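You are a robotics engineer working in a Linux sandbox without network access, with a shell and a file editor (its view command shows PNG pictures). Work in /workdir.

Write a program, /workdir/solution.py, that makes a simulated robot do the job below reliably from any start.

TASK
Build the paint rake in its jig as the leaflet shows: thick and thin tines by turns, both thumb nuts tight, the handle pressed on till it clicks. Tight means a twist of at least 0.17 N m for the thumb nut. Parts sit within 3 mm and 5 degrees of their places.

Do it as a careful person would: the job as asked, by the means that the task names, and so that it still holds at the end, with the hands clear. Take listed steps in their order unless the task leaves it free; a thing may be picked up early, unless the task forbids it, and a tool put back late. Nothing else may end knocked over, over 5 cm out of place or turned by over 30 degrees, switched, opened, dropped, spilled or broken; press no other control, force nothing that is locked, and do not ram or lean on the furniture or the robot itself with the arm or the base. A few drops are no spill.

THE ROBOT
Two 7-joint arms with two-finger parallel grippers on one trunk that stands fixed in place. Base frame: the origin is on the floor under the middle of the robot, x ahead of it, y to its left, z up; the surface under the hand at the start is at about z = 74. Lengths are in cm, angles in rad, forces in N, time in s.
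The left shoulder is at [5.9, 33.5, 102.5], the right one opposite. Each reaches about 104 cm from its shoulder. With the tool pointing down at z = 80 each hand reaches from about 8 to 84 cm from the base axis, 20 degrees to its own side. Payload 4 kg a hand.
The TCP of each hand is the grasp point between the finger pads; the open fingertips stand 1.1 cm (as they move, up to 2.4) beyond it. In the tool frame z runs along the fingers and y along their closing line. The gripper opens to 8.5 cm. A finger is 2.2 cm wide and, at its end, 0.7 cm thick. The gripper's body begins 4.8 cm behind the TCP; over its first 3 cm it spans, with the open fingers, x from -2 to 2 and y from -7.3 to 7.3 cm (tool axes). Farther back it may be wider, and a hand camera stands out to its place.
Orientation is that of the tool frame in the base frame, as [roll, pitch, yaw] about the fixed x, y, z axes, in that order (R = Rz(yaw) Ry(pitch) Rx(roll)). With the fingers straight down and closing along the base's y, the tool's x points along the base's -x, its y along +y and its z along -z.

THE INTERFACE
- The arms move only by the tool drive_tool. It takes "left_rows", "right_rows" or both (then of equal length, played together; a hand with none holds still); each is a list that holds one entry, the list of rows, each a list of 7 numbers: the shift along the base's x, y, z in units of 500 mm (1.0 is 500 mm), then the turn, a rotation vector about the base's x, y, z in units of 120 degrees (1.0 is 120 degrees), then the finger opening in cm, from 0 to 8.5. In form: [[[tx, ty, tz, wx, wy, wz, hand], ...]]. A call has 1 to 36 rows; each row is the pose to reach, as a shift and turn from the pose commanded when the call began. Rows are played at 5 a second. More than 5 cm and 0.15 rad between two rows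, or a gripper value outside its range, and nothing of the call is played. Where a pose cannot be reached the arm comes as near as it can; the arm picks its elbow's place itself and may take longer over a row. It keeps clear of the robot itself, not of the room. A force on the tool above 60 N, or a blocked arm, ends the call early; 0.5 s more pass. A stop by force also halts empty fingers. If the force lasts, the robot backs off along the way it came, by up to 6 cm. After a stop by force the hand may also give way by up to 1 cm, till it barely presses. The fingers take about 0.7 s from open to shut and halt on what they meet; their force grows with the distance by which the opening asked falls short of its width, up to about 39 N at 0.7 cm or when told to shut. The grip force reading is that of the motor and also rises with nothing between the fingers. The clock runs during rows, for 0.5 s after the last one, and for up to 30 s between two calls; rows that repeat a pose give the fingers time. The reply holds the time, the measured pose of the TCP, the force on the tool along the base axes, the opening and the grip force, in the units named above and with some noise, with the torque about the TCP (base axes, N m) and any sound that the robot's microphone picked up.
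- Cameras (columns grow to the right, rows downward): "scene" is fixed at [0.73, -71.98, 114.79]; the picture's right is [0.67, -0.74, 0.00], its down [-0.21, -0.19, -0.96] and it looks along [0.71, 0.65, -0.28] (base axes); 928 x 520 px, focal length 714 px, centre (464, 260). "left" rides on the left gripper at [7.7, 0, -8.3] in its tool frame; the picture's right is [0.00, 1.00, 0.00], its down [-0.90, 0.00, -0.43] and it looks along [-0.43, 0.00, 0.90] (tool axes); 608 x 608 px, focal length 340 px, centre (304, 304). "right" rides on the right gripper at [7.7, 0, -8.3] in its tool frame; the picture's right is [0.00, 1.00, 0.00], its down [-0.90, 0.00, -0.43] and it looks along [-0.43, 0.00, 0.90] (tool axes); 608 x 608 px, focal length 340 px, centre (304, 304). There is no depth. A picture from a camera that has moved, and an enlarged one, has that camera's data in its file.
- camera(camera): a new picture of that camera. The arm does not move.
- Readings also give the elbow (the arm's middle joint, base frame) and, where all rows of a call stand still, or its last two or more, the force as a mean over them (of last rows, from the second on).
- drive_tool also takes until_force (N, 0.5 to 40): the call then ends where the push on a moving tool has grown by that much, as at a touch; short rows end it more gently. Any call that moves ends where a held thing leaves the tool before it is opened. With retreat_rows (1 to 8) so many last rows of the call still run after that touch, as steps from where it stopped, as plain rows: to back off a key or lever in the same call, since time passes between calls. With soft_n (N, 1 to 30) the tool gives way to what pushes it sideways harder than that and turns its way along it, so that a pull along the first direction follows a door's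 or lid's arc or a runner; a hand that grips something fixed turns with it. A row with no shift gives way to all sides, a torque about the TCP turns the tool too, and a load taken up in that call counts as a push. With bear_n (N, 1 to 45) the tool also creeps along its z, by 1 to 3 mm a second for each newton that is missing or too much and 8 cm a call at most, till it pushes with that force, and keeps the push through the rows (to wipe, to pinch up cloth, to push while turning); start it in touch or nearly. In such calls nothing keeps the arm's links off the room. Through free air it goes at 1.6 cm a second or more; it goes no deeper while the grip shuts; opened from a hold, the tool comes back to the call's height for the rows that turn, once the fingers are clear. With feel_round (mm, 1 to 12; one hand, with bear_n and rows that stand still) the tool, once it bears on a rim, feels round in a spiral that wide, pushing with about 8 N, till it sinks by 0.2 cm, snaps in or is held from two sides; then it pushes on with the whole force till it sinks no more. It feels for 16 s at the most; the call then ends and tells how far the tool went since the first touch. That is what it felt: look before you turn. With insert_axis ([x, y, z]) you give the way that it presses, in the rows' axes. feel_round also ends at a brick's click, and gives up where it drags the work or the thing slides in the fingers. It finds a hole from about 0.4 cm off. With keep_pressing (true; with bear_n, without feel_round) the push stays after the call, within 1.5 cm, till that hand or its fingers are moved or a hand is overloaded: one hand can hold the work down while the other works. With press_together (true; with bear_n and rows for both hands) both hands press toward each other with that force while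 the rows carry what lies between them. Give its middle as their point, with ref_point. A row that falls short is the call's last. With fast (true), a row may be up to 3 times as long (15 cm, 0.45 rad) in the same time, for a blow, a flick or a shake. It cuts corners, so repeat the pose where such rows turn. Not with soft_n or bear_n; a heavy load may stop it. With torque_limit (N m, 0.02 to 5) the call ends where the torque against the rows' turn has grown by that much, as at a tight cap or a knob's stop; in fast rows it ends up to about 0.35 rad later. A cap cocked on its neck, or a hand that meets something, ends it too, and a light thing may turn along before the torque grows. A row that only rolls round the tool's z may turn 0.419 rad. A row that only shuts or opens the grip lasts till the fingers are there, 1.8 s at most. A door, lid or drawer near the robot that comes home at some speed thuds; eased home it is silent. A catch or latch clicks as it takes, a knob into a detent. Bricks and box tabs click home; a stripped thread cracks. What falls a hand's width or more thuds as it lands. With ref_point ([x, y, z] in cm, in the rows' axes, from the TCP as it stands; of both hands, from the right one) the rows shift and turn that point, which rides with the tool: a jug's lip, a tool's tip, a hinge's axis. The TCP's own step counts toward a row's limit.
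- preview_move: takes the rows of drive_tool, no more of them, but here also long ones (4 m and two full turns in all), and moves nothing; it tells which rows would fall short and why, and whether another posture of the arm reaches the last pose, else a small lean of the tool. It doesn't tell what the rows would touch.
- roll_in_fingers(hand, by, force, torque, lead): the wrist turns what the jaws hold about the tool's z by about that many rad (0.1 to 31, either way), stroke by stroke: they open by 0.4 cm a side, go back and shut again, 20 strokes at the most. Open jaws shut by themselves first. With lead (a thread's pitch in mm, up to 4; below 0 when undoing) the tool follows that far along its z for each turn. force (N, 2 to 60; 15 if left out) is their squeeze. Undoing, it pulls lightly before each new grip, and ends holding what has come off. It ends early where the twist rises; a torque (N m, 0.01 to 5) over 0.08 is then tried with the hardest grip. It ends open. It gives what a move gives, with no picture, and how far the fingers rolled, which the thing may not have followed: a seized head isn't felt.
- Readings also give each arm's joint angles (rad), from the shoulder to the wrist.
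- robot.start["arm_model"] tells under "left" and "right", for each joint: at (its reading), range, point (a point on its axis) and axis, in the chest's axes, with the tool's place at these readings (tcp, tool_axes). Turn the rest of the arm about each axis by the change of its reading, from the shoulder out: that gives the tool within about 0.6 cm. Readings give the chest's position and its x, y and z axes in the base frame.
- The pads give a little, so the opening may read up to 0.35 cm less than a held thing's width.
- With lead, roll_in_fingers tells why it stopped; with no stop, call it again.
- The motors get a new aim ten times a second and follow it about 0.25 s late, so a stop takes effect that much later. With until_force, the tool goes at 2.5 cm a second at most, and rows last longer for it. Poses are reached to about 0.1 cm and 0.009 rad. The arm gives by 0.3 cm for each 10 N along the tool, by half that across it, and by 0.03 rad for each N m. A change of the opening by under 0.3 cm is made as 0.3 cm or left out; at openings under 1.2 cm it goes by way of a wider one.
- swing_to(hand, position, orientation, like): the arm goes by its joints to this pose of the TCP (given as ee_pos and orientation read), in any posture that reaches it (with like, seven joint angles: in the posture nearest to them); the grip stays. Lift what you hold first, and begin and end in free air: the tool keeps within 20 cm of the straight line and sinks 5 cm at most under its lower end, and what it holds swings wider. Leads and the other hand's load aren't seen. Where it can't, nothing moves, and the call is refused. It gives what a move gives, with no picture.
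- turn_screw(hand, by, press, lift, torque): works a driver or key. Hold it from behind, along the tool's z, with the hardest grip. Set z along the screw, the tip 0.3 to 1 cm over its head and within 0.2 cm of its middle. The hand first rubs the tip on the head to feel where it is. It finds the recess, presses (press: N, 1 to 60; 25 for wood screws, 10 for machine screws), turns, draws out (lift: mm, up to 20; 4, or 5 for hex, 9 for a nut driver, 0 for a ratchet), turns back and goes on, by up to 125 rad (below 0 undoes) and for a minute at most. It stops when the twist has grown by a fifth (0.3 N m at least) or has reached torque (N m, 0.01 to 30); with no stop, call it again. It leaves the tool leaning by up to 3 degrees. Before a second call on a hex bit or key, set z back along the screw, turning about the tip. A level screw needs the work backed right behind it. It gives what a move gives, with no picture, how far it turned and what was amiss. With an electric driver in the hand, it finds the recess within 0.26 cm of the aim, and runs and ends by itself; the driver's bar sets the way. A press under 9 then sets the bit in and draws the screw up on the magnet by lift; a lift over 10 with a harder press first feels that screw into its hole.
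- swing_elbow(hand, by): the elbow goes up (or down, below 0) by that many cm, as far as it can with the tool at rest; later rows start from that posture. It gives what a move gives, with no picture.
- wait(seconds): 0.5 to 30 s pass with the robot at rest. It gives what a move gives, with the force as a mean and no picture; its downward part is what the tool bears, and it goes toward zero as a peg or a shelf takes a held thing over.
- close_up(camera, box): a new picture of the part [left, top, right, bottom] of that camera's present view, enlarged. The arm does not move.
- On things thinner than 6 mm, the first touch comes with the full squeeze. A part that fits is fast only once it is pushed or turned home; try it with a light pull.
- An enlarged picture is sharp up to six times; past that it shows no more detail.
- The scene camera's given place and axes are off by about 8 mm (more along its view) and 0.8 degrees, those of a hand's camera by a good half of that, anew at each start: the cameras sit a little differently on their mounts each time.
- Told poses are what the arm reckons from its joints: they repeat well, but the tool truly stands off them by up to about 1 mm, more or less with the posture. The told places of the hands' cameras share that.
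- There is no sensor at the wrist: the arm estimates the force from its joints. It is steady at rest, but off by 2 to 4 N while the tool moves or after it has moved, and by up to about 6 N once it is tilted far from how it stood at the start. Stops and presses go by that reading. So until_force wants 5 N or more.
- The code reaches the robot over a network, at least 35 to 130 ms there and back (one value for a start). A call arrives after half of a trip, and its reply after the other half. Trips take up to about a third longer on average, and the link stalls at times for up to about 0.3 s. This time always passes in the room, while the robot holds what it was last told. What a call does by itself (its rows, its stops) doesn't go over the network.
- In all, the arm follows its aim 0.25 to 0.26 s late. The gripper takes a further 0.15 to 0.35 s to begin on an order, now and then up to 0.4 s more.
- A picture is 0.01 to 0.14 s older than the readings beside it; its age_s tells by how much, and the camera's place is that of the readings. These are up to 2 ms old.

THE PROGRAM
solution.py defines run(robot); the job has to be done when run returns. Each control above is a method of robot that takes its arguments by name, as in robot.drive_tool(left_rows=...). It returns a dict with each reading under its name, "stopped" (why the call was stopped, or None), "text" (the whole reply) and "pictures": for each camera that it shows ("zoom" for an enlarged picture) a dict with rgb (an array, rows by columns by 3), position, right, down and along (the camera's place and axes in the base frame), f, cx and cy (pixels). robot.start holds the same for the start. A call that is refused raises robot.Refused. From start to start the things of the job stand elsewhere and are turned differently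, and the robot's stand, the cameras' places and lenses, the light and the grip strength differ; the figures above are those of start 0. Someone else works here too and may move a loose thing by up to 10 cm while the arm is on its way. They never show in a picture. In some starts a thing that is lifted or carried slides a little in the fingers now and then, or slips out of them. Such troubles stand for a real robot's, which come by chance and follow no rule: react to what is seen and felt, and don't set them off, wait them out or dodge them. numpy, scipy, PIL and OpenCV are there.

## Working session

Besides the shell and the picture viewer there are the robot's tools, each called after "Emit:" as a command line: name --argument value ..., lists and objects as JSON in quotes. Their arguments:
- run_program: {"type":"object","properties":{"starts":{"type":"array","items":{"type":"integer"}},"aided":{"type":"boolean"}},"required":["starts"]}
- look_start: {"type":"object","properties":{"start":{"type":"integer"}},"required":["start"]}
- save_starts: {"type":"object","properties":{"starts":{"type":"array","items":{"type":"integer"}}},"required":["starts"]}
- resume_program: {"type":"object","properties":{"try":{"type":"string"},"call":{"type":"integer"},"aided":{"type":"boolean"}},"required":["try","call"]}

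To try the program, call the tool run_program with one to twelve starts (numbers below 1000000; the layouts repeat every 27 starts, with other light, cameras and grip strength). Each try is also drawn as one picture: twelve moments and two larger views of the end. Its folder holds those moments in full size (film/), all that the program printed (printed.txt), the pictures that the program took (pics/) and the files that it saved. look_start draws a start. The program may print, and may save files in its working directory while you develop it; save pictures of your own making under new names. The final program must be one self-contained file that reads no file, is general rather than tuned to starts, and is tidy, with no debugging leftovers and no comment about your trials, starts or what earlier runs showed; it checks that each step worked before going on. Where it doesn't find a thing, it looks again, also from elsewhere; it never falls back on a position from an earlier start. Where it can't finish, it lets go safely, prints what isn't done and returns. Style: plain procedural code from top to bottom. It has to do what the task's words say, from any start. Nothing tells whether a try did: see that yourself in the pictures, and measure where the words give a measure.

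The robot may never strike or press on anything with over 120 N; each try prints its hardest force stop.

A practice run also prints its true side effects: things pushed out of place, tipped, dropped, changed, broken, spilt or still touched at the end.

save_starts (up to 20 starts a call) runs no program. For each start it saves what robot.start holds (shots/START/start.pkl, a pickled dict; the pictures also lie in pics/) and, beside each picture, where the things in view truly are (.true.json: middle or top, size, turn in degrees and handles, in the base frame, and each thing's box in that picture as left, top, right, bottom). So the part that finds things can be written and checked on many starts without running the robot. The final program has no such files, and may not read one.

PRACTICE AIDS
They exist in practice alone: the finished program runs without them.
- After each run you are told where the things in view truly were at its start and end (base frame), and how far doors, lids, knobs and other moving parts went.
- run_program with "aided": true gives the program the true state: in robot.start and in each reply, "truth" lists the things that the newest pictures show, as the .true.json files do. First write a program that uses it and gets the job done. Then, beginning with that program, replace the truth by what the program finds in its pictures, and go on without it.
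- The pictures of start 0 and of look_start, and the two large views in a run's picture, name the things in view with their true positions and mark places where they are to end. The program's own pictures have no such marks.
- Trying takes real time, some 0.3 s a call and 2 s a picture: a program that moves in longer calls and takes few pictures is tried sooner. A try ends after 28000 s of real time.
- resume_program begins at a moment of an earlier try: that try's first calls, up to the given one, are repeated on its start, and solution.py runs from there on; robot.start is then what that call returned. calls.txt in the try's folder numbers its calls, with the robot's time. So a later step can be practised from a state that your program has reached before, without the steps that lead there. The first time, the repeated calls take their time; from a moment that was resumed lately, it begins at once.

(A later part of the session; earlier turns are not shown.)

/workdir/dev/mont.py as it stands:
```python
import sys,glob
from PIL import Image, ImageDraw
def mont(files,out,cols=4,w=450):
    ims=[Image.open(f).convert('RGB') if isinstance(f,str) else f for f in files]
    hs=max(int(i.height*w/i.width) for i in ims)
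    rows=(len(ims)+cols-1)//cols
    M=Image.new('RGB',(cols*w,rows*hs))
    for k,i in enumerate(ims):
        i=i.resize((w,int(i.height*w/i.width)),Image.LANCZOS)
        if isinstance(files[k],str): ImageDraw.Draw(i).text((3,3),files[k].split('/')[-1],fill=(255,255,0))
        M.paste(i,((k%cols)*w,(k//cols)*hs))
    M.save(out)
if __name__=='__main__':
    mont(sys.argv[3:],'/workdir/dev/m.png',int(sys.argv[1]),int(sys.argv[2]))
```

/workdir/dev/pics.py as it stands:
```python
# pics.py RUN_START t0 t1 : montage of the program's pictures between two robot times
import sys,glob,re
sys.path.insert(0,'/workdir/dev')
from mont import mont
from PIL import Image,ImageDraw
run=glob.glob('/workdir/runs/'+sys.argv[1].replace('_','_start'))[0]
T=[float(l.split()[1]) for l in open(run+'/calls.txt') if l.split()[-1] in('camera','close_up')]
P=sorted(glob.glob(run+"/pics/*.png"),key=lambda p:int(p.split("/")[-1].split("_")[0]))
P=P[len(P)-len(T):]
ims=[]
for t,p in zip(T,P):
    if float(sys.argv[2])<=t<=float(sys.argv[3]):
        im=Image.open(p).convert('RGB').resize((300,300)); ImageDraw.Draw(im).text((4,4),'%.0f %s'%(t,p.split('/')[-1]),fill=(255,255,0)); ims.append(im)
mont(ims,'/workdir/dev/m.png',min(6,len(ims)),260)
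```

View /workdir/dev/m.png

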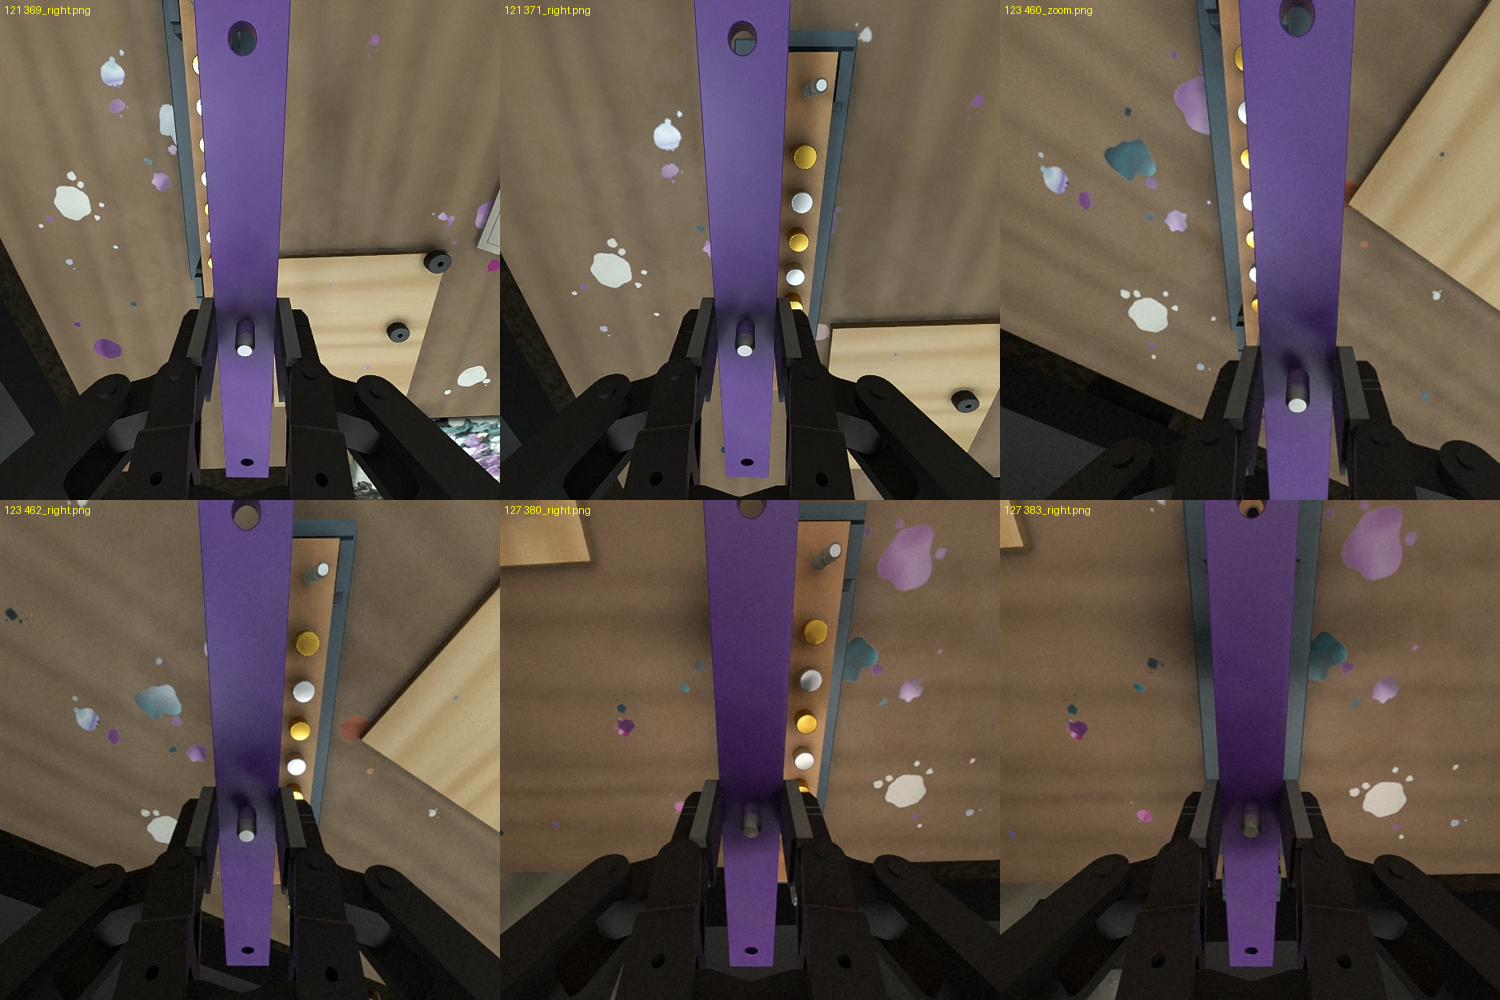

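```bash
cd /workdir && python3 - <<'E'
import sys,glob
sys.path.insert(0,'/workdir/dev')
from mont import mont
from PIL import Image,ImageDraw
ims=[]
P=sorted(glob.glob(f'/workdir/runs/050_start127/pics/*.png'),key=lambda p:int(p.split("/")[-1].split("_")[0]))
for p in [p for p in P if 335<=int(p.split("/")[-1].split("_")[0])<=379]:
    im=Image.open(p).convert('RGB').resize((330,330)); ImageDraw.Draw(im).text((4,4),p.split('/')[-1],fill=(255,255,0)); ims.append(im)
ims=ims[:7]+ims[-1:]
mont(ims,'/workdir/dev/m.png',4,330)
E
```

```text
(no output)
```

View /workdir/dev/m.png

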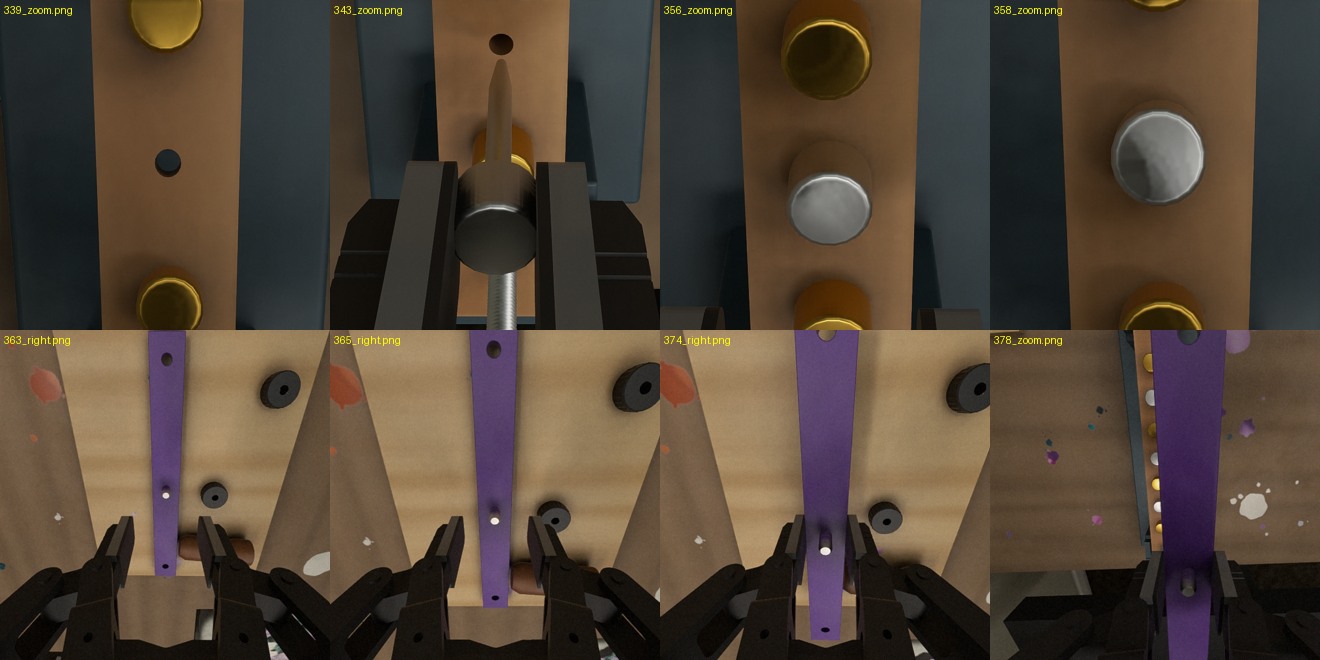

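Emit:
run_program --starts '[132,133,134,135,136,137,138,139,140,141,142,143]'

```text
start 132: the program ran to its end; ended at 1186 s after 598 calls; force stops 0; side effects: none; picture: runs/051_start132/film.png
truly, at the start (base frame, cm): rake jig middle [53.4, 0.9, 77.3], turned 28.0 degrees; rake spine middle [53.7, -29.8, 77.1], turned -99.0 degrees; thick tine middle [57.5, 21.4, 77.6], turned -90.0 degrees; thin tine middle [62.5, 34.6, 77.6], turned -90.0 degrees; thick tine middle [57.5, 34.6, 77.6], turned -90.0 degrees; thin tine middle [62.5, 25.8, 77.6], turned -90.0 degrees; thick tine middle [62.5, 30.2, 77.6], turned -90.0 degrees; thin tine middle [57.5, 25.8, 77.6], turned -90.0 degrees; thick tine middle [57.5, 30.2, 77.6], turned -90.0 degrees; clamp bar middle [59.4, -30.7, 76.1], turned -99.0 degrees; thumb nut middle [71.0, -18.8, 75.3], turned 96.0 degrees; thumb nut middle [70.4, -29.2, 75.5], turned 145.0 degrees; rake handle middle [70.5, -36.7, 76.2], turned 8.0 degrees; parts board middle [60.5, 28.0, 76.5], turned -90.0 degrees; parts board middle [61.1, -30.9, 74.4], turned -99.0 degrees; paint-stained t-shirt middle [66.0, 53.5, 79.4], its own corners (two of the hem, then the upper outer ends) [[68.1, 62.9, 74.2], [67.7, 59.2, 74.1], [58.2, 63.4, 76.1], [64.4, 63.0, 74.2]], the middle of its top edge [66.1, 48.6, 83.9], 12% lying open
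truly, at the end (base frame, cm): rake jig middle [53.4, 0.9, 77.3], turned 28.0 degrees; rake spine middle [53.4, 1.0, 82.0], turned -152.0 degrees; thick tine middle [47.1, -2.5, 79.7], turned -16.0 degrees; thin tine middle [57.6, 3.3, 79.7], turned -20.0 degrees; thick tine middle [59.7, 4.4, 79.7], turned -29.0 degrees; thin tine middle [53.4, 1.0, 79.7], turned -17.0 degrees; thick tine middle [55.5, 2.1, 79.7], turned -18.0 degrees; thin tine middle [49.2, -1.3, 79.7], turned -17.0 degrees; thick tine middle [51.3, -0.1, 79.7], turned -18.0 degrees; clamp bar middle [53.4, 0.9, 83.4], turned -152.0 degrees; thumb nut middle [62.4, 5.8, 83.8], turned -79.0 degrees; thumb nut middle [44.4, -3.9, 83.8], turned 138.0 degrees; rake handle middle [53.4, 0.9, 87.1], turned -41.0 degrees; parts board middle [60.5, 28.0, 76.5], turned -90.0 degrees; parts board middle [61.1, -30.9, 74.4], turned -99.0 degrees; paint-stained t-shirt middle [66.0, 53.5, 79.4], its own corners (two of the hem, then the upper outer ends) [[68.1, 62.9, 74.2], [67.7, 59.2, 74.1], [58.2, 63.4, 76.1], [64.4, 63.0, 74.2]], the middle of its top edge [66.1, 48.6, 83.9], 12% lying open
At 110 s: the spine slipped out of the fingers.
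The rake is built.

start 133: the program ran to its end; ended at 1098 s after 575 calls; force stops 0; side effects: none; picture: runs/051_start133/film.png
truly, at the start (base frame, cm): rake jig middle [64.6, -2.9, 77.3], turned 147.0 degrees; rake spine middle [61.0, -33.2, 77.1], turned -84.0 degrees; thick tine middle [62.5, 21.4, 77.6], turned -90.0 degrees; thin tine middle [67.5, 34.6, 77.6], turned -90.0 degrees; thick tine middle [62.5, 34.6, 77.6], turned -90.0 degrees; thin tine middle [67.5, 25.8, 77.6], turned -90.0 degrees; thick tine middle [67.5, 30.2, 77.6], turned -90.0 degrees; thin tine middle [62.5, 25.8, 77.6], turned -90.0 degrees; thick tine middle [62.5, 30.2, 77.6], turned -90.0 degrees; clamp bar middle [67.1, -33.8, 76.1], turned 87.0 degrees; thumb nut middle [74.7, -19.7, 75.5], turned -174.0 degrees; rake handle middle [73.8, -34.0, 76.3], turned 144.0 degrees
truly, at the end (base frame, cm): rake jig middle [63.9, -2.5, 77.3], turned 147.0 degrees; rake spine middle [63.8, -2.5, 82.0], turned 147.0 degrees; thick tine middle [69.8, -6.5, 79.7], turned -74.0 degrees; thin tine middle [59.8, 0.0, 79.7], turned -77.0 degrees; thick tine middle [57.8, 1.4, 79.7], turned -78.0 degrees; thin tine middle [63.8, -2.5, 79.7], turned -77.0 degrees; thick tine middle [61.8, -1.3, 79.7], turned -75.0 degrees; thin tine middle [67.8, -5.1, 79.7], turned -80.0 degrees; thick tine middle [65.8, -3.8, 79.7], turned -73.0 degrees; clamp bar middle [63.8, -2.5, 83.4], turned -33.0 degrees; thumb nut middle [55.3, 3.0, 83.8], turned 128.0 degrees; thumb nut middle [72.4, -8.1, 83.8], turned -134.0 degrees; rake handle middle [63.8, -2.5, 87.1], turned -87.0 degrees; parts board middle [65.5, 28.0, 76.5], turned -90.0 degrees; parts board middle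 [68.4, -32.5, 74.4], turned -84.0 degrees; paint-stained t-shirt middle [71.0, 53.5, 79.4], its own corners (two of the hem, then the upper outer ends) [[73.1, 62.9, 74.2], [72.7, 59.2, 74.1], [63.2, 63.4, 76.1], [69.4, 63.0, 74.2]], the middle of its top edge [71.1, 48.6, 83.9], 12% lying open
The rake is built.

start 134: the program ran to its end; ended at 1265 s after 679 calls; force stops 0; side effects: none; picture: runs/051_start134/film.png
truly, at the start (base frame, cm): rake jig middle [59.8, 8.6, 77.3], turned 179.0 degrees; rake spine middle [58.8, -29.1, 77.1], turned -90.0 degrees; thick tine middle [62.5, 21.4, 77.6], turned -90.0 degrees; thin tine middle [67.5, 34.6, 77.6], turned -90.0 degrees; thick tine middle [62.5, 34.6, 77.6], turned -90.0 degrees; thin tine middle [67.5, 25.8, 77.6], turned -90.0 degrees; thick tine middle [67.5, 30.2, 77.6], turned -90.0 degrees; thin tine middle [62.5, 25.8, 77.6], turned -90.0 degrees; thick tine middle [62.5, 30.2, 77.6], turned -90.0 degrees; clamp bar middle [64.7, -29.1, 76.1], turned -90.0 degrees; thumb nut middle [73.5, -17.2, 75.5], turned -45.0 degrees; thumb nut middle [76.9, -25.9, 75.2], turned 114.0 degrees; rake handle middle [72.9, -36.5, 76.3], turned -173.0 degrees; parts board middle [66.3, -29.1, 74.4], turned -90.0 degrees; parts board middle [65.5, 28.0, 76.5], turned -90.0 degrees; leaflet middle [91.4, 0.3, 87.3], turned -83.0 degrees
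truly, at the end (base frame, cm): rake jig middle [58.4, 8.6, 77.3], turned 179.0 degrees; rake spine middle [58.4, 8.7, 82.0], turned 179.0 degrees; thick tine middle [51.2, 8.8, 79.7], turned -47.0 degrees; thin tine middle [63.2, 8.6, 79.7], turned -60.0 degrees; thick tine middle [60.7, 8.7, 79.7], turned -49.0 degrees; thin tine middle [58.3, 8.7, 79.7], turned -51.0 degrees; thick tine middle [56.0, 8.8, 79.7], turned -38.0 degrees; thin tine middle [53.6, 8.8, 79.7], turned -47.0 degrees; thick tine middle [65.6, 8.6, 79.7], turned -97.0 degrees; clamp bar middle [58.3, 8.7, 83.4], turned 179.0 degrees; thumb nut middle [48.2, 8.9, 83.8], turned -40.0 degrees; thumb nut middle [68.6, 8.5, 83.8], turned 66.0 degrees; rake handle middle [58.3, 8.7, 87.1], turned -127.0 degrees; parts board middle [65.4, 28.0, 76.5], turned -90.0 degrees; parts board middle [66.3, -29.1, 74.4], turned -90.0 degrees; paint-stained t-shirt middle [71.0, 53.5, 79.4], its own corners (two of the hem, then the upper outer ends) [[73.1, 62.8, 74.2], [72.7, 59.2, 74.1], [63.2, 63.3, 76.1], [69.4, 63.0, 74.2]], the middle of its top edge [71.2, 48.6, 83.9], 12% lying open
At 219 s: the thick tine slipped out of the fingers.
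The rake is built.

start 135: the program ran to its end; ended at 1220 s after 656 calls; force stops 0; side effects: none; picture: runs/051_start135/film.png
truly, at the start (base frame, cm): rake jig middle [60.5, 6.4, 77.3], turned 173.0 degrees; rake spine middle [53.3, -31.8, 77.1], turned -93.0 degrees; thick tine middle [57.5, 21.4, 77.6], turned -90.0 degrees; thin tine middle [62.5, 34.6, 77.6], turned -90.0 degrees; thick tine middle [57.5, 34.6, 77.6], turned -90.0 degrees; thin tine middle [62.5, 25.8, 77.6], turned -90.0 degrees; thick tine middle [62.5, 30.2, 77.6], turned -90.0 degrees; thin tine middle [57.5, 25.8, 77.6], turned -90.0 degrees; thick tine middle [57.5, 30.2, 77.6], turned -90.0 degrees; clamp bar middle [59.1, -32.2, 76.1], turned -93.0 degrees; thumb nut middle [69.7, -20.4, 75.5], turned -20.0 degrees; thumb nut middle [71.7, -26.3, 75.2], turned -156.0 degrees; rake handle middle [65.2, -41.7, 76.3], turned 52.0 degrees; parts board middle [60.5, 28.0, 76.5], turned -90.0 degrees; parts board middle [60.8, -32.3, 74.4], turned -93.0 degrees; paint-stained t-shirt middle [66.0, 53.5, 79.4], its own corners (two of the hem, then the upper outer ends) [[68.1, 62.9, 74.2], [67.7, 59.2, 74.1], [58.2, 63.3, 76.1], [64.4, 63.0, 74.2]], the middle of its top edge [66.2, 48.6, 83.9], 12% lying open
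truly, at the end (base frame, cm): rake jig middle [60.1, 6.5, 77.3], turned 173.0 degrees; rake spine middle [60.1, 6.5, 82.0], turned 173.0 degrees; thick tine middle [67.2, 5.6, 79.7], turned -51.0 degrees; thin tine middle [55.3, 7.1, 79.7], turned 95.0 degrees; thick tine middle [52.9, 7.3, 79.7], turned -52.0 degrees; thin tine middle [60.0, 6.5, 79.7], turned -54.0 degrees; thick tine middle [57.7, 6.8, 79.7], turned -55.0 degrees; thin tine middle [64.8, 5.9, 79.7], turned -49.0 degrees; thick tine middle [62.4, 6.2, 79.7], turned -52.0 degrees; clamp bar middle [60.0, 6.5, 83.4], turned 173.0 degrees; thumb nut middle [70.2, 5.3, 83.8], turned -56.0 degrees; thumb nut middle [49.9, 7.8, 83.8], turned -164.0 degrees; rake handle middle [60.0, 6.5, 87.1], turned -124.0 degrees; parts board middle [60.5, 28.0, 76.5], turned -90.0 degrees; parts board middle [60.8, -32.3, 74.4], turned -93.0 degrees; paint-stained t-shirt middle [66.0, 53.5, 79.4], its own corners (two of the hem, then the upper outer ends) [[68.1, 62.9, 74.2], [67.7, 59.2, 74.1], [58.2, 63.3, 76.1], [64.4, 63.0, 74.2]], the middle of its top edge [66.2, 48.6, 83.9], 12% lying open
At 351 s: the thin tine slipped out of the fingers.
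The rake is built.

start 136: the program ran to its end; ended at 1042 s after 549 calls; force stops 0; side effects: none; picture: runs/051_start136/film.png
truly, at the start (base frame, cm): rake jig middle [55.8, -0.8, 77.3], turned 17.0 degrees; rake spine middle [55.3, -23.1, 77.1], turned 102.0 degrees; thick tine middle [57.5, 26.4, 77.6], turned -90.0 degrees; thin tine middle [62.5, 39.6, 77.6], turned -90.0 degrees; thick tine middle [57.5, 39.6, 77.6], turned -90.0 degrees; thin tine middle [62.5, 30.8, 77.6], turned -90.0 degrees; thick tine middle [62.5, 35.2, 77.6], turned -90.0 degrees; thin tine middle [57.5, 30.8, 77.6], turned -90.0 degrees; thick tine middle [57.5, 35.2, 77.6], turned -90.0 degrees; clamp bar middle [61.1, -26.8, 76.1], turned -86.0 degrees; thumb nut middle [66.4, -14.0, 75.5], turned 169.0 degrees; thumb nut middle [71.7, -24.6, 75.5], turned 132.0 degrees; rake handle middle [72.0, -35.9, 76.3], turned -33.0 degrees; parts board middle [60.5, 33.0, 76.5], turned -90.0 degrees; parts board middle [62.8, -26.7, 74.4], turned -86.0 degrees; leaflet middle [87.4, 6.0, 87.3], turned -95.0 degrees
truly, at the end (base frame, cm): rake jig middle [55.8, -0.8, 77.3], turned 17.0 degrees; rake spine middle [55.9, -0.8, 82.0], turned 17.0 degrees; thick tine middle [49.0, -2.9, 79.7], turned -26.0 degrees; thin tine middle [60.4, 0.6, 79.7], turned -30.0 degrees; thick tine middle [62.7, 1.3, 79.7], turned -28.0 degrees; thin tine middle [55.9, -0.8, 79.7], turned -30.0 degrees; thick tine middle [53.5, -1.5, 79.7], turned -29.0 degrees; thin tine middle [51.2, -2.2, 79.7], turned -29.0 degrees; thick tine middle [58.1, -0.1, 79.7], turned -34.0 degrees; clamp bar middle [55.9, -0.8, 83.4], turned -162.0 degrees; thumb nut middle [46.1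, -3.8, 83.8], turned 120.0 degrees; thumb nut middle [65.6, 2.2, 83.8], turned 21.0 degrees; rake handle middle [55.9, -0.8, 87.1], turned -75.0 degrees; parts board middle [60.5, 33.0, 76.5], turned -90.0 degrees; parts board middle [62.8, -26.7, 74.4], turned -86.0 degrees; paint-stained t-shirt middle [66.0, 58.5, 79.4], its own corners (two of the hem, then the upper outer ends) [[68.1, 67.9, 74.2], [67.7, 64.2, 74.1], [58.2, 68.3, 76.1], [64.4, 68.0, 74.2]], the middle of its top edge [66.2, 53.6, 83.9], 12% lying open
The rake is built.

start 137: the program ran to its end; ended at 1150 s after 607 calls; force stops 0; side effects: none; picture: runs/051_start137/film.png
truly, at the start (base frame, cm): rake jig middle [59.5, 4.3, 77.3], turned -56.0 degrees; rake spine middle [81.6, -36.7, 75.0], turned -88.0 degrees; thick tine middle [62.5, 26.4, 77.6], turned -90.0 degrees; thin tine middle [67.5, 39.6, 77.6], turned -90.0 degrees; thick tine middle [62.5, 39.6, 77.6], turned -90.0 degrees; thin tine middle [67.5, 30.8, 77.6], turned -90.0 degrees; thick tine middle [67.5, 35.2, 77.6], turned -90.0 degrees; thin tine middle [62.5, 30.8, 77.6], turned -90.0 degrees; thick tine middle [62.5, 35.2, 77.6], turned -90.0 degrees; clamp bar middle [63.9, -36.8, 76.1], turned 86.0 degrees; thumb nut middle [75.6, -13.3, 75.5], turned 70.0 degrees; thumb nut middle [77.0, -19.5, 75.2], turned -64.0 degrees; rake handle middle [70.4, -37.3, 76.3], turned -132.0 degrees; parts board middle [65.5, 33.0, 76.5], turned -90.0 degrees; parts board middle [66.5, -26.0, 74.4], turned -90.0 degrees
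truly, at the end (base frame, cm): rake jig middle [59.5, 4.3, 77.3], turned -56.0 degrees; rake spine middle [59.5, 4.2, 82.0], turned -56.0 degrees; thick tine middle [63.5, -1.7, 79.7], turned -104.0 degrees; thick tine middle [55.4, 10.2, 79.7], turned -104.0 degrees; thin tine middle [59.5, 4.2, 79.7], turned -97.0 degrees; thick tine middle [60.8, 2.2, 79.7], turned -102.0 degrees; thin tine middle [62.2, 0.3, 79.7], turned -101.0 degrees; clamp bar middle [59.4, 4.3, 83.4], turned 124.0 degrees; thumb nut middle [65.2, -4.2, 83.8], turned 82.0 degrees; thumb nut middle [53.7, 12.7, 83.8], turned -123.0 degrees; rake handle middle [59.4, 4.3, 87.1], turned -42.0 degrees; parts board middle [65.5, 33.0, 76.5], turned -90.0 degrees; parts board middle [66.5, -26.0, 74.4], turned -90.0 degrees; paint-stained t-shirt middle [71.0, 58.5, 79.4], its own corners (two of the hem, then the upper outer ends) [[73.1, 67.8, 74.2], [72.7, 64.2, 74.1], [63.2, 68.3, 76.1], [69.4, 68.0, 74.2]], the middle of its top edge [71.2, 53.6, 83.9], 12% lying open
The rake is built.

start 138: the program ran to its end; ended at 1110 s after 585 calls; force stops 0; side effects: none; picture: runs/051_start138/film.png
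truly, at the start (base frame, cm): rake jig middle [63.9, 13.5, 77.3], turned 143.0 degrees; rake spine middle [58.7, -22.4, 77.1], turned -89.0 degrees; thick tine middle [62.5, 31.4, 77.6], turned -90.0 degrees; thin tine middle [67.5, 44.6, 77.6], turned -90.0 degrees; thick tine middle [62.5, 44.6, 77.6], turned -90.0 degrees; thin tine middle [67.5, 35.8, 77.6], turned -90.0 degrees; thick tine middle [67.5, 40.2, 77.6], turned -90.0 degrees; thin tine middle [62.5, 35.8, 77.6], turned -90.0 degrees; thick tine middle [62.5, 40.2, 77.6], turned -90.0 degrees; clamp bar middle [65.6, -20.7, 76.1], turned -95.0 degrees; thumb nut middle [71.9, -8.9, 75.5], turned 9.0 degrees; thumb nut middle [71.1, -16.8, 75.5], turned -100.0 degrees; rake handle middle [81.2, -29.9, 75.4], turned 147.0 degrees; parts board middle [65.5, 38.0, 76.5], turned -90.0 degrees; parts board middle [67.3, -20.8, 74.4], turned -95.0 degrees
truly, at the end (base frame, cm): rake jig middle [63.7, 12.7, 77.3], turned 143.0 degrees; rake spine middle [63.7, 12.8, 82.0], turned 143.0 degrees; thin tine middle [59.8, 15.6, 79.7], turned -111.0 degrees; thick tine middle [57.9, 17.0, 79.7], turned -102.0 degrees; thin tine middle [67.5, 9.9, 79.7], turned -82.0 degrees; thick tine middle [65.6, 11.4, 79.7], turned -81.0 degrees; thin tine middle [63.7, 12.8, 79.7], turned -81.0 degrees; thick tine middle [61.7, 14.2, 79.7], turned -81.0 degrees; clamp bar middle [63.6, 12.8, 83.4], turned 143.0 degrees; thumb nut middle [55.5, 18.8, 83.8], turned -50.0 degrees; thumb nut middle [71.9, 6.7, 83.8], turned -160.0 degrees; rake handle middle [63.6, 12.8, 87.1], turned 78.0 degrees; parts board middle [65.6, 38.0, 76.5], turned -90.0 degrees; parts board middle [67.3, -20.8, 74.4], turned -95.0 degrees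; paint-stained t-shirt middle [71.0, 63.5, 79.4], its own corners (two of the hem, then the upper outer ends) [[73.1, 72.8, 74.2], [72.8, 69.2, 74.1], [63.2, 73.3, 76.1], [69.4, 73.0, 74.2]], the middle of its top edge [71.2, 58.6, 83.9], 12% lying open
The rake is built.

start 139: the program ran to its end; ended at 1143 s after 602 calls; force stops 0; side effects: none; picture: runs/051_start139/film.png
truly, at the start (base frame, cm): rake jig middle [63.5, -5.6, 77.3], turned 146.0 degrees; rake spine middle [57.5, -39.0, 77.1], turned 80.0 degrees; thick tine middle [62.5, 21.4, 77.6], turned -90.0 degrees; thin tine middle [67.5, 34.6, 77.6], turned -90.0 degrees; thick tine middle [62.5, 34.6, 77.6], turned -90.0 degrees; thin tine middle [67.5, 25.8, 77.6], turned -90.0 degrees; thick tine middle [67.5, 30.2, 77.6], turned -90.0 degrees; thin tine middle [62.5, 25.8, 77.6], turned -90.0 degrees; thick tine middle [62.5, 30.2, 77.6], turned -90.0 degrees; clamp bar middle [64.8, -31.0, 76.1], turned -90.0 degrees; thumb nut middle [72.5, -22.5, 75.5], turned -90.0 degrees; thumb nut middle [75.7, -27.4, 75.5], turned -174.0 degrees; rake handle middle [70.9, -38.5, 76.3], turned 37.0 degrees; parts board middle [65.5, 28.0, 76.5], turned -90.0 degrees; parts board middle [66.5, -31.0, 74.4], turned -90.0 degrees
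truly, at the end (base frame, cm): rake jig middle [62.6, -5.0, 77.3], turned 146.0 degrees; rake spine middle [62.5, -5.0, 82.0], turned -35.0 degrees; thin tine middle [58.5, -2.3, 79.7], turned -80.0 degrees; thick tine middle [56.6, -0.9, 79.7], turned -81.0 degrees; thin tine middle [62.5, -5.0, 79.7], turned -80.0 degrees; thick tine middle [64.5, -6.4, 79.7], turned -81.0 degrees; thin tine middle [66.5, -7.7, 79.7], turned -80.0 degrees; thick tine middle [60.5, -3.7, 79.7], turned -75.0 degrees; clamp bar middle [62.5, -5.0, 83.4], turned 145.0 degrees; thumb nut middle [70.9, -10.8, 83.8], turned -110.0 degrees; thumb nut middle [54.1, 0.8, 83.8], turned 52.0 degrees; rake handle middle [62.5, -5.0, 87.1], turned -108.0 degrees; parts board middle [65.4, 28.0, 76.5], turned -90.0 degrees; parts board middle [66.5, -31.0, 74.4], turned -90.0 degrees; paint-stained t-shirt middle [71.0, 53.5, 79.4], its own corners (two of the hem, then the upper outer ends) [[73.1, 62.9, 74.2], [72.7, 59.2, 74.1], [63.2, 63.4, 76.1], [69.4, 63.0, 74.2]], the middle of its top edge [71.1, 48.6, 83.9], 12% lying open
At 974 s: the handle is not where it was.
The rake is built.

start 140: the program ran to its end; ended at 1202 s after 639 calls; force stops 0; side effects: none; picture: runs/051_start140/film.png
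truly, at the start (base frame, cm): rake jig middle [58.1, 6.1, 77.3], turned -3.0 degrees; rake spine middle [47.6, -33.9, 75.0], turned 83.0 degrees; thick tine middle [57.5, 21.4, 77.6], turned -90.0 degrees; thin tine middle [62.5, 34.6, 77.6], turned -90.0 degrees; thick tine middle [57.5, 34.6, 77.6], turned -90.0 degrees; thin tine middle [62.5, 25.8, 77.6], turned -90.0 degrees; thick tine middle [62.5, 30.2, 77.6], turned -90.0 degrees; thin tine middle [57.5, 25.8, 77.6], turned -90.0 degrees; thick tine middle [57.5, 30.2, 77.6], turned -90.0 degrees; clamp bar middle [60.9, -29.9, 76.1], turned -94.0 degrees; thumb nut middle [70.4, -18.1, 75.5], turned 15.0 degrees; thumb nut middle [67.7, -26.9, 75.5], turned -58.0 degrees; rake handle middle [72.1, -37.6, 76.1], turned -2.0 degrees; parts board middle [60.5, 28.0, 76.5], turned -90.0 degrees; parts board middle [62.6, -30.1, 74.4], turned -94.0 degrees; paint-stained t-shirt middle [66.0, 53.5, 79.4], its own corners (two of the hem, then the upper outer ends) [[68.1, 62.9, 74.2], [67.7, 59.2, 74.1], [58.2, 63.4, 76.1], [64.4, 63.0, 74.2]], the middle of its top edge [66.1, 48.6, 83.9], 12% lying open
truly, at the end (base frame, cm): rake jig middle [57.0, 6.3, 77.3], turned -2.0 degrees; rake spine middle [56.9, 6.3, 82.0], turned -2.0 degrees; thin tine middle [52.1, 6.4, 79.7], turned -46.0 degrees; thick tine middle [49.7, 6.5, 79.7], turned -49.0 degrees; thin tine middle [56.9, 6.3, 79.7], turned -46.0 degrees; thick tine middle [54.5, 6.4, 79.7], turned -52.0 degrees; thick tine middle [59.3, 6.2, 79.7], turned -45.0 degrees; clamp bar middle [56.8, 6.3, 83.4], turned 177.0 degrees; thumb nut middle [46.7, 6.7, 83.8], turned -109.0 degrees; thumb nut middle [67.1, 5.8, 83.8], turned -48.0 degrees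; rake handle middle [56.8, 6.3, 87.1], turned -101.0 degrees; parts board middle [60.4, 28.0, 76.5], turned -90.0 degrees; parts board middle [62.6, -30.1, 74.4], turned -94.0 degrees; paint-stained t-shirt middle [66.0, 53.5, 79.4], its own corners (two of the hem, then the upper outer ends) [[68.1, 62.9, 74.2], [67.7, 59.2, 74.1], [58.2, 63.4, 76.1], [64.4, 63.0, 74.2]], the middle of its top edge [66.1, 48.6, 83.9], 12% lying open
At 206 s: the thick tine slipped out of the fingers.
The rake is built.

start 141: the program ran to its end; ended at 1218 s after 627 calls; force stops 0; side effects: none; picture: runs/051_start141/film.png
truly, at the start (base frame, cm): rake jig middle [66.3, 1.9, 77.3], turned -2.0 degrees; rake spine middle [60.1, -33.1, 76.9], turned -79.0 degrees; thick tine middle [67.5, 16.4, 77.6], turned -90.0 degrees; thin tine middle [72.5, 29.6, 77.6], turned -90.0 degrees; thick tine middle [67.5, 29.6, 77.6], turned -90.0 degrees; thin tine middle [72.5, 20.8, 77.6], turned -90.0 degrees; thick tine middle [72.5, 25.2, 77.6], turned -90.0 degrees; thin tine middle [67.5, 20.8, 77.6], turned -90.0 degrees; thick tine middle [67.5, 25.2, 77.6], turned -90.0 degrees; clamp bar middle [71.7, -44.2, 76.1], turned -87.0 degrees; thumb nut middle [74.9, -26.1, 75.5], turned 156.0 degrees; thumb nut middle [81.8, -33.6, 75.3], turned -38.0 degrees; rake handle middle [82.4, -42.4, 75.9], turned 48.0 degrees; parts board middle [70.5, 23.0, 76.5], turned -90.0 degrees; parts board middle [71.4, -37.1, 74.4], turned -88.0 degrees
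truly, at the end (base frame, cm): rake jig middle [66.4, 1.9, 77.3], turned -2.0 degrees; rake spine middle [66.3, 2.0, 82.0], turned 178.0 degrees; thick tine middle [73.6, 1.6, 79.7], turned -47.0 degrees; thin tine middle [61.6, 2.1, 79.7], turned -46.0 degrees; thick tine middle [59.2, 2.2, 79.7], turned -52.0 degrees; thin tine middle [66.4, 2.0, 79.7], turned -48.0 degrees; thick tine middle [64.0, 2.0, 79.7], turned -50.0 degrees; thin tine middle [71.2, 1.7, 79.7], turned -47.0 degrees; thick tine middle [68.8, 1.8, 79.7], turned -51.0 degrees; clamp bar middle [66.4, 2.0, 83.4], turned 178.0 degrees; thumb nut middle [76.5, 1.5, 83.8], turned 134.0 degrees; thumb nut middle [56.1, 2.4, 83.8], turned -52.0 degrees; rake handle middle [66.4, 2.0, 87.1], turned -83.0 degrees; parts board middle [71.4, -37.1, 74.4], turned -88.0 degrees; paint-stained t-shirt middle [76.0, 48.5, 79.4], its own corners (two of the hem, then the upper outer ends) [[78.1, 57.8, 74.2], [77.7, 54.2, 74.1], [68.2, 58.3, 76.1], [74.4, 58.0, 74.2]], the middle of its top edge [76.2, 43.6, 83.9], 12% lying open; parts board middle [70.5, 23.0, 76.5], turned -90.0 degrees
The rake is built.

start 142: the program ran to its end; ended at 1169 s after 598 calls; force stops 0; side effects: none; picture: runs/051_start142/film.png
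truly, at the start (base frame, cm): rake jig middle [55.7, 2.9, 77.3], turned 57.0 degrees; rake spine middle [50.1, -23.8, 76.9], turned 105.0 degrees; thick tine middle [57.5, 26.4, 77.6], turned -90.0 degrees; thin tine middle [62.5, 39.6, 77.6], turned -90.0 degrees; thick tine middle [57.5, 39.6, 77.6], turned -90.0 degrees; thin tine middle [62.5, 30.8, 77.6], turned -90.0 degrees; thick tine middle [62.5, 35.2, 77.6], turned -90.0 degrees; thin tine middle [57.5, 30.8, 77.6], turned -90.0 degrees; thick tine middle [57.5, 35.2, 77.6], turned -90.0 degrees; clamp bar middle [59.8, -26.0, 76.1], turned -90.0 degrees; thumb nut middle [69.4, -16.4, 75.5], turned -27.0 degrees; thumb nut middle [66.7, -25.5, 75.5], turned -80.0 degrees; rake handle middle [71.8, -30.9, 76.2], turned 28.0 degrees; parts board middle [60.5, 33.0, 76.5], turned -90.0 degrees; parts board middle [61.5, -26.0, 74.4], turned -90.0 degrees; paint-stained t-shirt middle [66.0, 58.5, 79.4], its own corners (two of the hem, then the upper outer ends) [[68.1, 67.9, 74.2], [67.7, 64.2, 74.1], [58.2, 68.3, 76.1], [64.4, 68.0, 74.2]], the middle of its top edge [66.2, 53.6, 83.9], 12% lying open
truly, at the end (base frame, cm): rake jig middle [54.8, 3.5, 77.3], turned 58.0 degrees; rake spine middle [54.8, 3.4, 82.0], turned 58.0 degrees; clamp bar middle [54.7, 3.5, 83.4], turned -122.0 degrees; thumb nut middle [60.2, 12.1, 83.8], turned -88.0 degrees; thumb nut middle [49.3, -5.2, 83.8], turned -131.0 degrees; rake handle middle [54.7, 3.5, 87.1], turned -50.0 degrees; parts board middle [60.4, 33.0, 76.5], turned -90.0 degrees; parts board middle [61.5, -26.0, 74.4], turned -90.0 degrees; paint-stained t-shirt middle [66.0, 58.5, 79.4], its own corners (two of the hem, then the upper outer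 ends) [[68.1, 67.9, 74.2], [67.7, 64.2, 74.1], [58.2, 68.3, 76.1], [64.4, 68.0, 74.2]], the middle of its top edge [66.2, 53.6, 83.9], 12% lying open
The rake is built.

start 143: the program ran to its end; ended at 1283 s after 686 calls; force stops 0; side effects: none; picture: runs/051_start143/film.png
truly, at the start (base frame, cm): rake jig middle [59.3, 0.0, 77.3], turned 59.0 degrees; rake spine middle [62.0, -33.5, 77.1], turned -84.0 degrees; thick tine middle [62.5, 21.4, 77.6], turned -90.0 degrees; thin tine middle [67.5, 34.6, 77.6], turned -90.0 degrees; thick tine middle [62.5, 34.6, 77.6], turned -90.0 degrees; thin tine middle [67.5, 25.8, 77.6], turned -90.0 degrees; thick tine middle [67.5, 30.2, 77.6], turned -90.0 degrees; thin tine middle [62.5, 25.8, 77.6], turned -90.0 degrees; thick tine middle [62.5, 30.2, 77.6], turned -90.0 degrees; clamp bar middle [67.8, -32.9, 76.1], turned -84.0 degrees; thumb nut middle [77.0, -25.4, 75.5], turned 105.0 degrees; thumb nut middle [75.2, -30.1, 75.5], turned -84.0 degrees; rake handle middle [74.8, -35.7, 76.3], turned -98.0 degrees; parts board middle [65.5, 28.0, 76.5], turned -90.0 degrees
truly, at the end (base frame, cm): rake jig middle [58.9, -0.9, 77.3], turned 60.0 degrees; rake spine middle [58.8, -0.9, 82.0], turned -120.0 degrees; clamp bar middle [58.8, -0.9, 83.4], turned -120.0 degrees; thumb nut middle [63.9, 7.9, 83.8], turned -94.0 degrees; thumb nut middle [53.7, -9.8, 83.8], turned -130.0 degrees; rake handle middle [58.8, -0.9, 87.1], turned -116.0 degrees; parts board middle [65.5, 28.0, 76.5], turned -90.0 degrees; paint-stained t-shirt middle [71.0, 53.5, 79.4], its own corners (two of the hem, then the upper outer ends) [[73.1, 62.8, 74.2], [72.7, 59.2, 74.1], [63.2, 63.3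, 76.1], [69.4, 63.0, 74.2]], the middle of its top edge [71.2, 48.6, 83.9], 12% lying open; parts board middle [69.4, -32.7, 74.4], turned -84.0 degrees
At 181 s: the thick tine slipped out of the fingers.
At 1107 s: the handle is not where it was.
The rake is built.
```

```bash
cd /workdir && cat > dev/tines.py <<'E'
# the pictures that show the tine heads beside the held clamp bar
import sys,glob
import numpy as np
sys.path.insert(0,'/workdir/dev')
from mont import mont
from PIL import Image,ImageDraw
ims=[]
for a in sys.argv[1:]:
    run=glob.glob('/workdir/runs/'+a.replace('_','_start'))[0]
    L=[l.split() for l in open(run+'/calls.txt')]
    first=[i for i,l in enumerate(L) if l[-1]=='roll_in_fingers'][0]
    n=sum(l[-1] in('camera','close_up') for l in L); k=sum(l[-1] in('camera','close_up') for l in L[:first])
    P=sorted(glob.glob(run+"/pics/*.png"),key=lambda p:int(p.split("/")[-1].split("_")[0])); P=P[len(P)-n:]
    C=[]
    for p in P[k-28:k]:
        x=np.asarray(Image.open(p).convert('RGB')).astype(float)+4
        purple=(np.log(x[...,1]/x[...,2])<-0.45)[:330]; jig=(np.log(x[...,0]/x[...,1])<-0.2)[:400]
        if purple.mean()>0.09 and jig.mean()>0.012: C.append(p)
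    for p in C[:2]:
        im=Image.open(p).convert('RGB').crop((150,0,470,460)); ImageDraw.Draw(im).text((4,4),a+' '+p.split('/')[-1],fill=(255,255,0)); ims.append(im)
W=Image.new('RGB',(320*4,460*((len(ims)+3)//4)))
for i,im in enumerate(ims): W.paste(im,(320*(i%4),460*(i//4)))
W.save('/workdir/dev/m.png')
E
python3 dev/tines.py 051_137 051_138 051_139 051_140 051_142 051_143; cp dev/m.png dev/m_t.png; python3 dev/pics.py 051_139 945 976; cp dev/m.png dev/m_a.png; python3 dev/pics.py 051_143 1075 1109; python3 - <<'E'
from PIL import Image
a,b=Image.open('/workdir/dev/m_a.png'),Image.open('/workdir/dev/m.png')
W=Image.new('RGB',(max(a.width,b.width),a.height+b.height)); W.paste(a,(0,0)); W.paste(b,(0,a.height)); W.save('/workdir/dev/m.png')
E
```

```text
(no output)
```

View /workdir/dev/m_t.png

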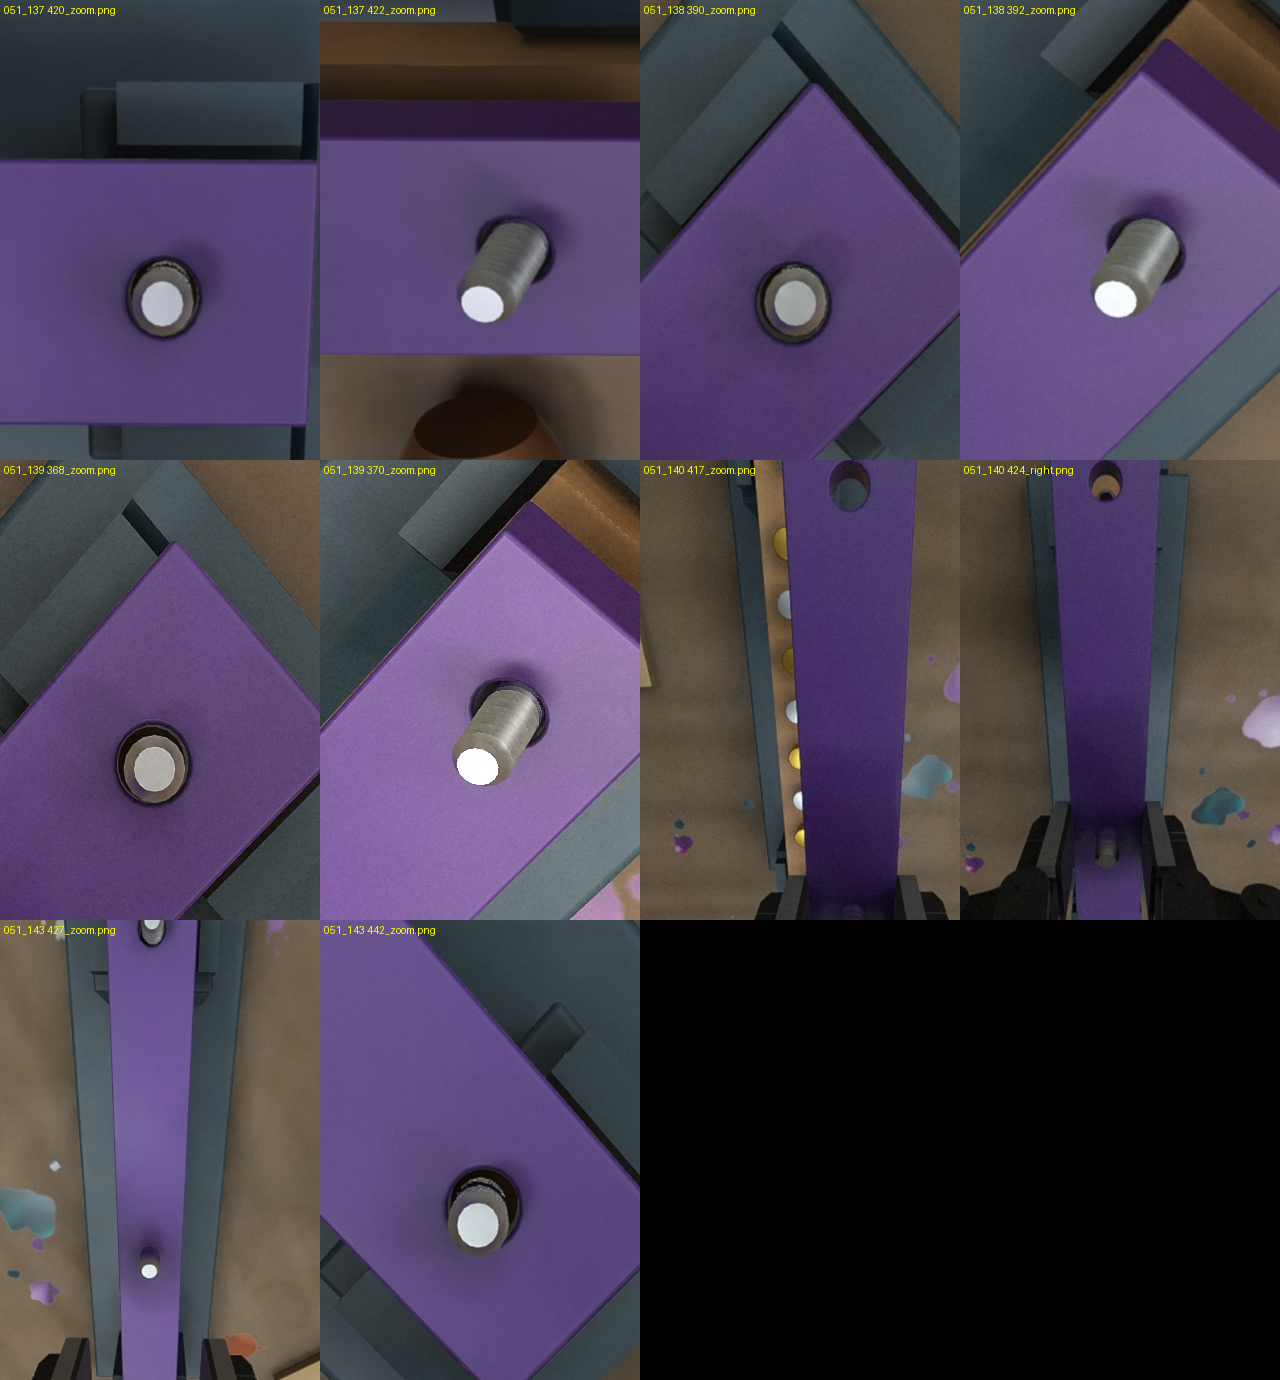

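View /workdir/dev/m.png

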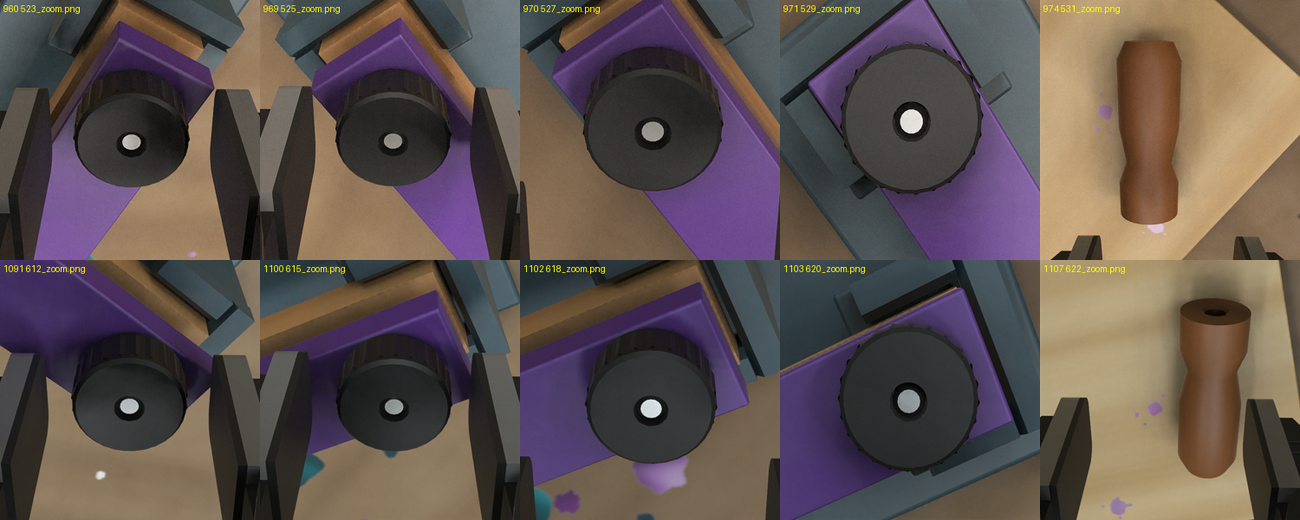

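```bash
cd /workdir && python3 - <<'E'
s=open('dev/tines.py').read()
s=s.replace("if purple.mean()>0.09 and jig.mean()>0.012: C.append(p)","if purple.mean()>0.05: C.append(p)")
s=s.replace("for p in C[:2]:","for p in C[3:5]:").replace("P[k-28:k]","P[k-16:k]")
open('dev/tines.py','w').write(s)
E
python3 dev/tines.py 051_137 051_138 051_139 051_142 051_143
```

```text
(no output)
```

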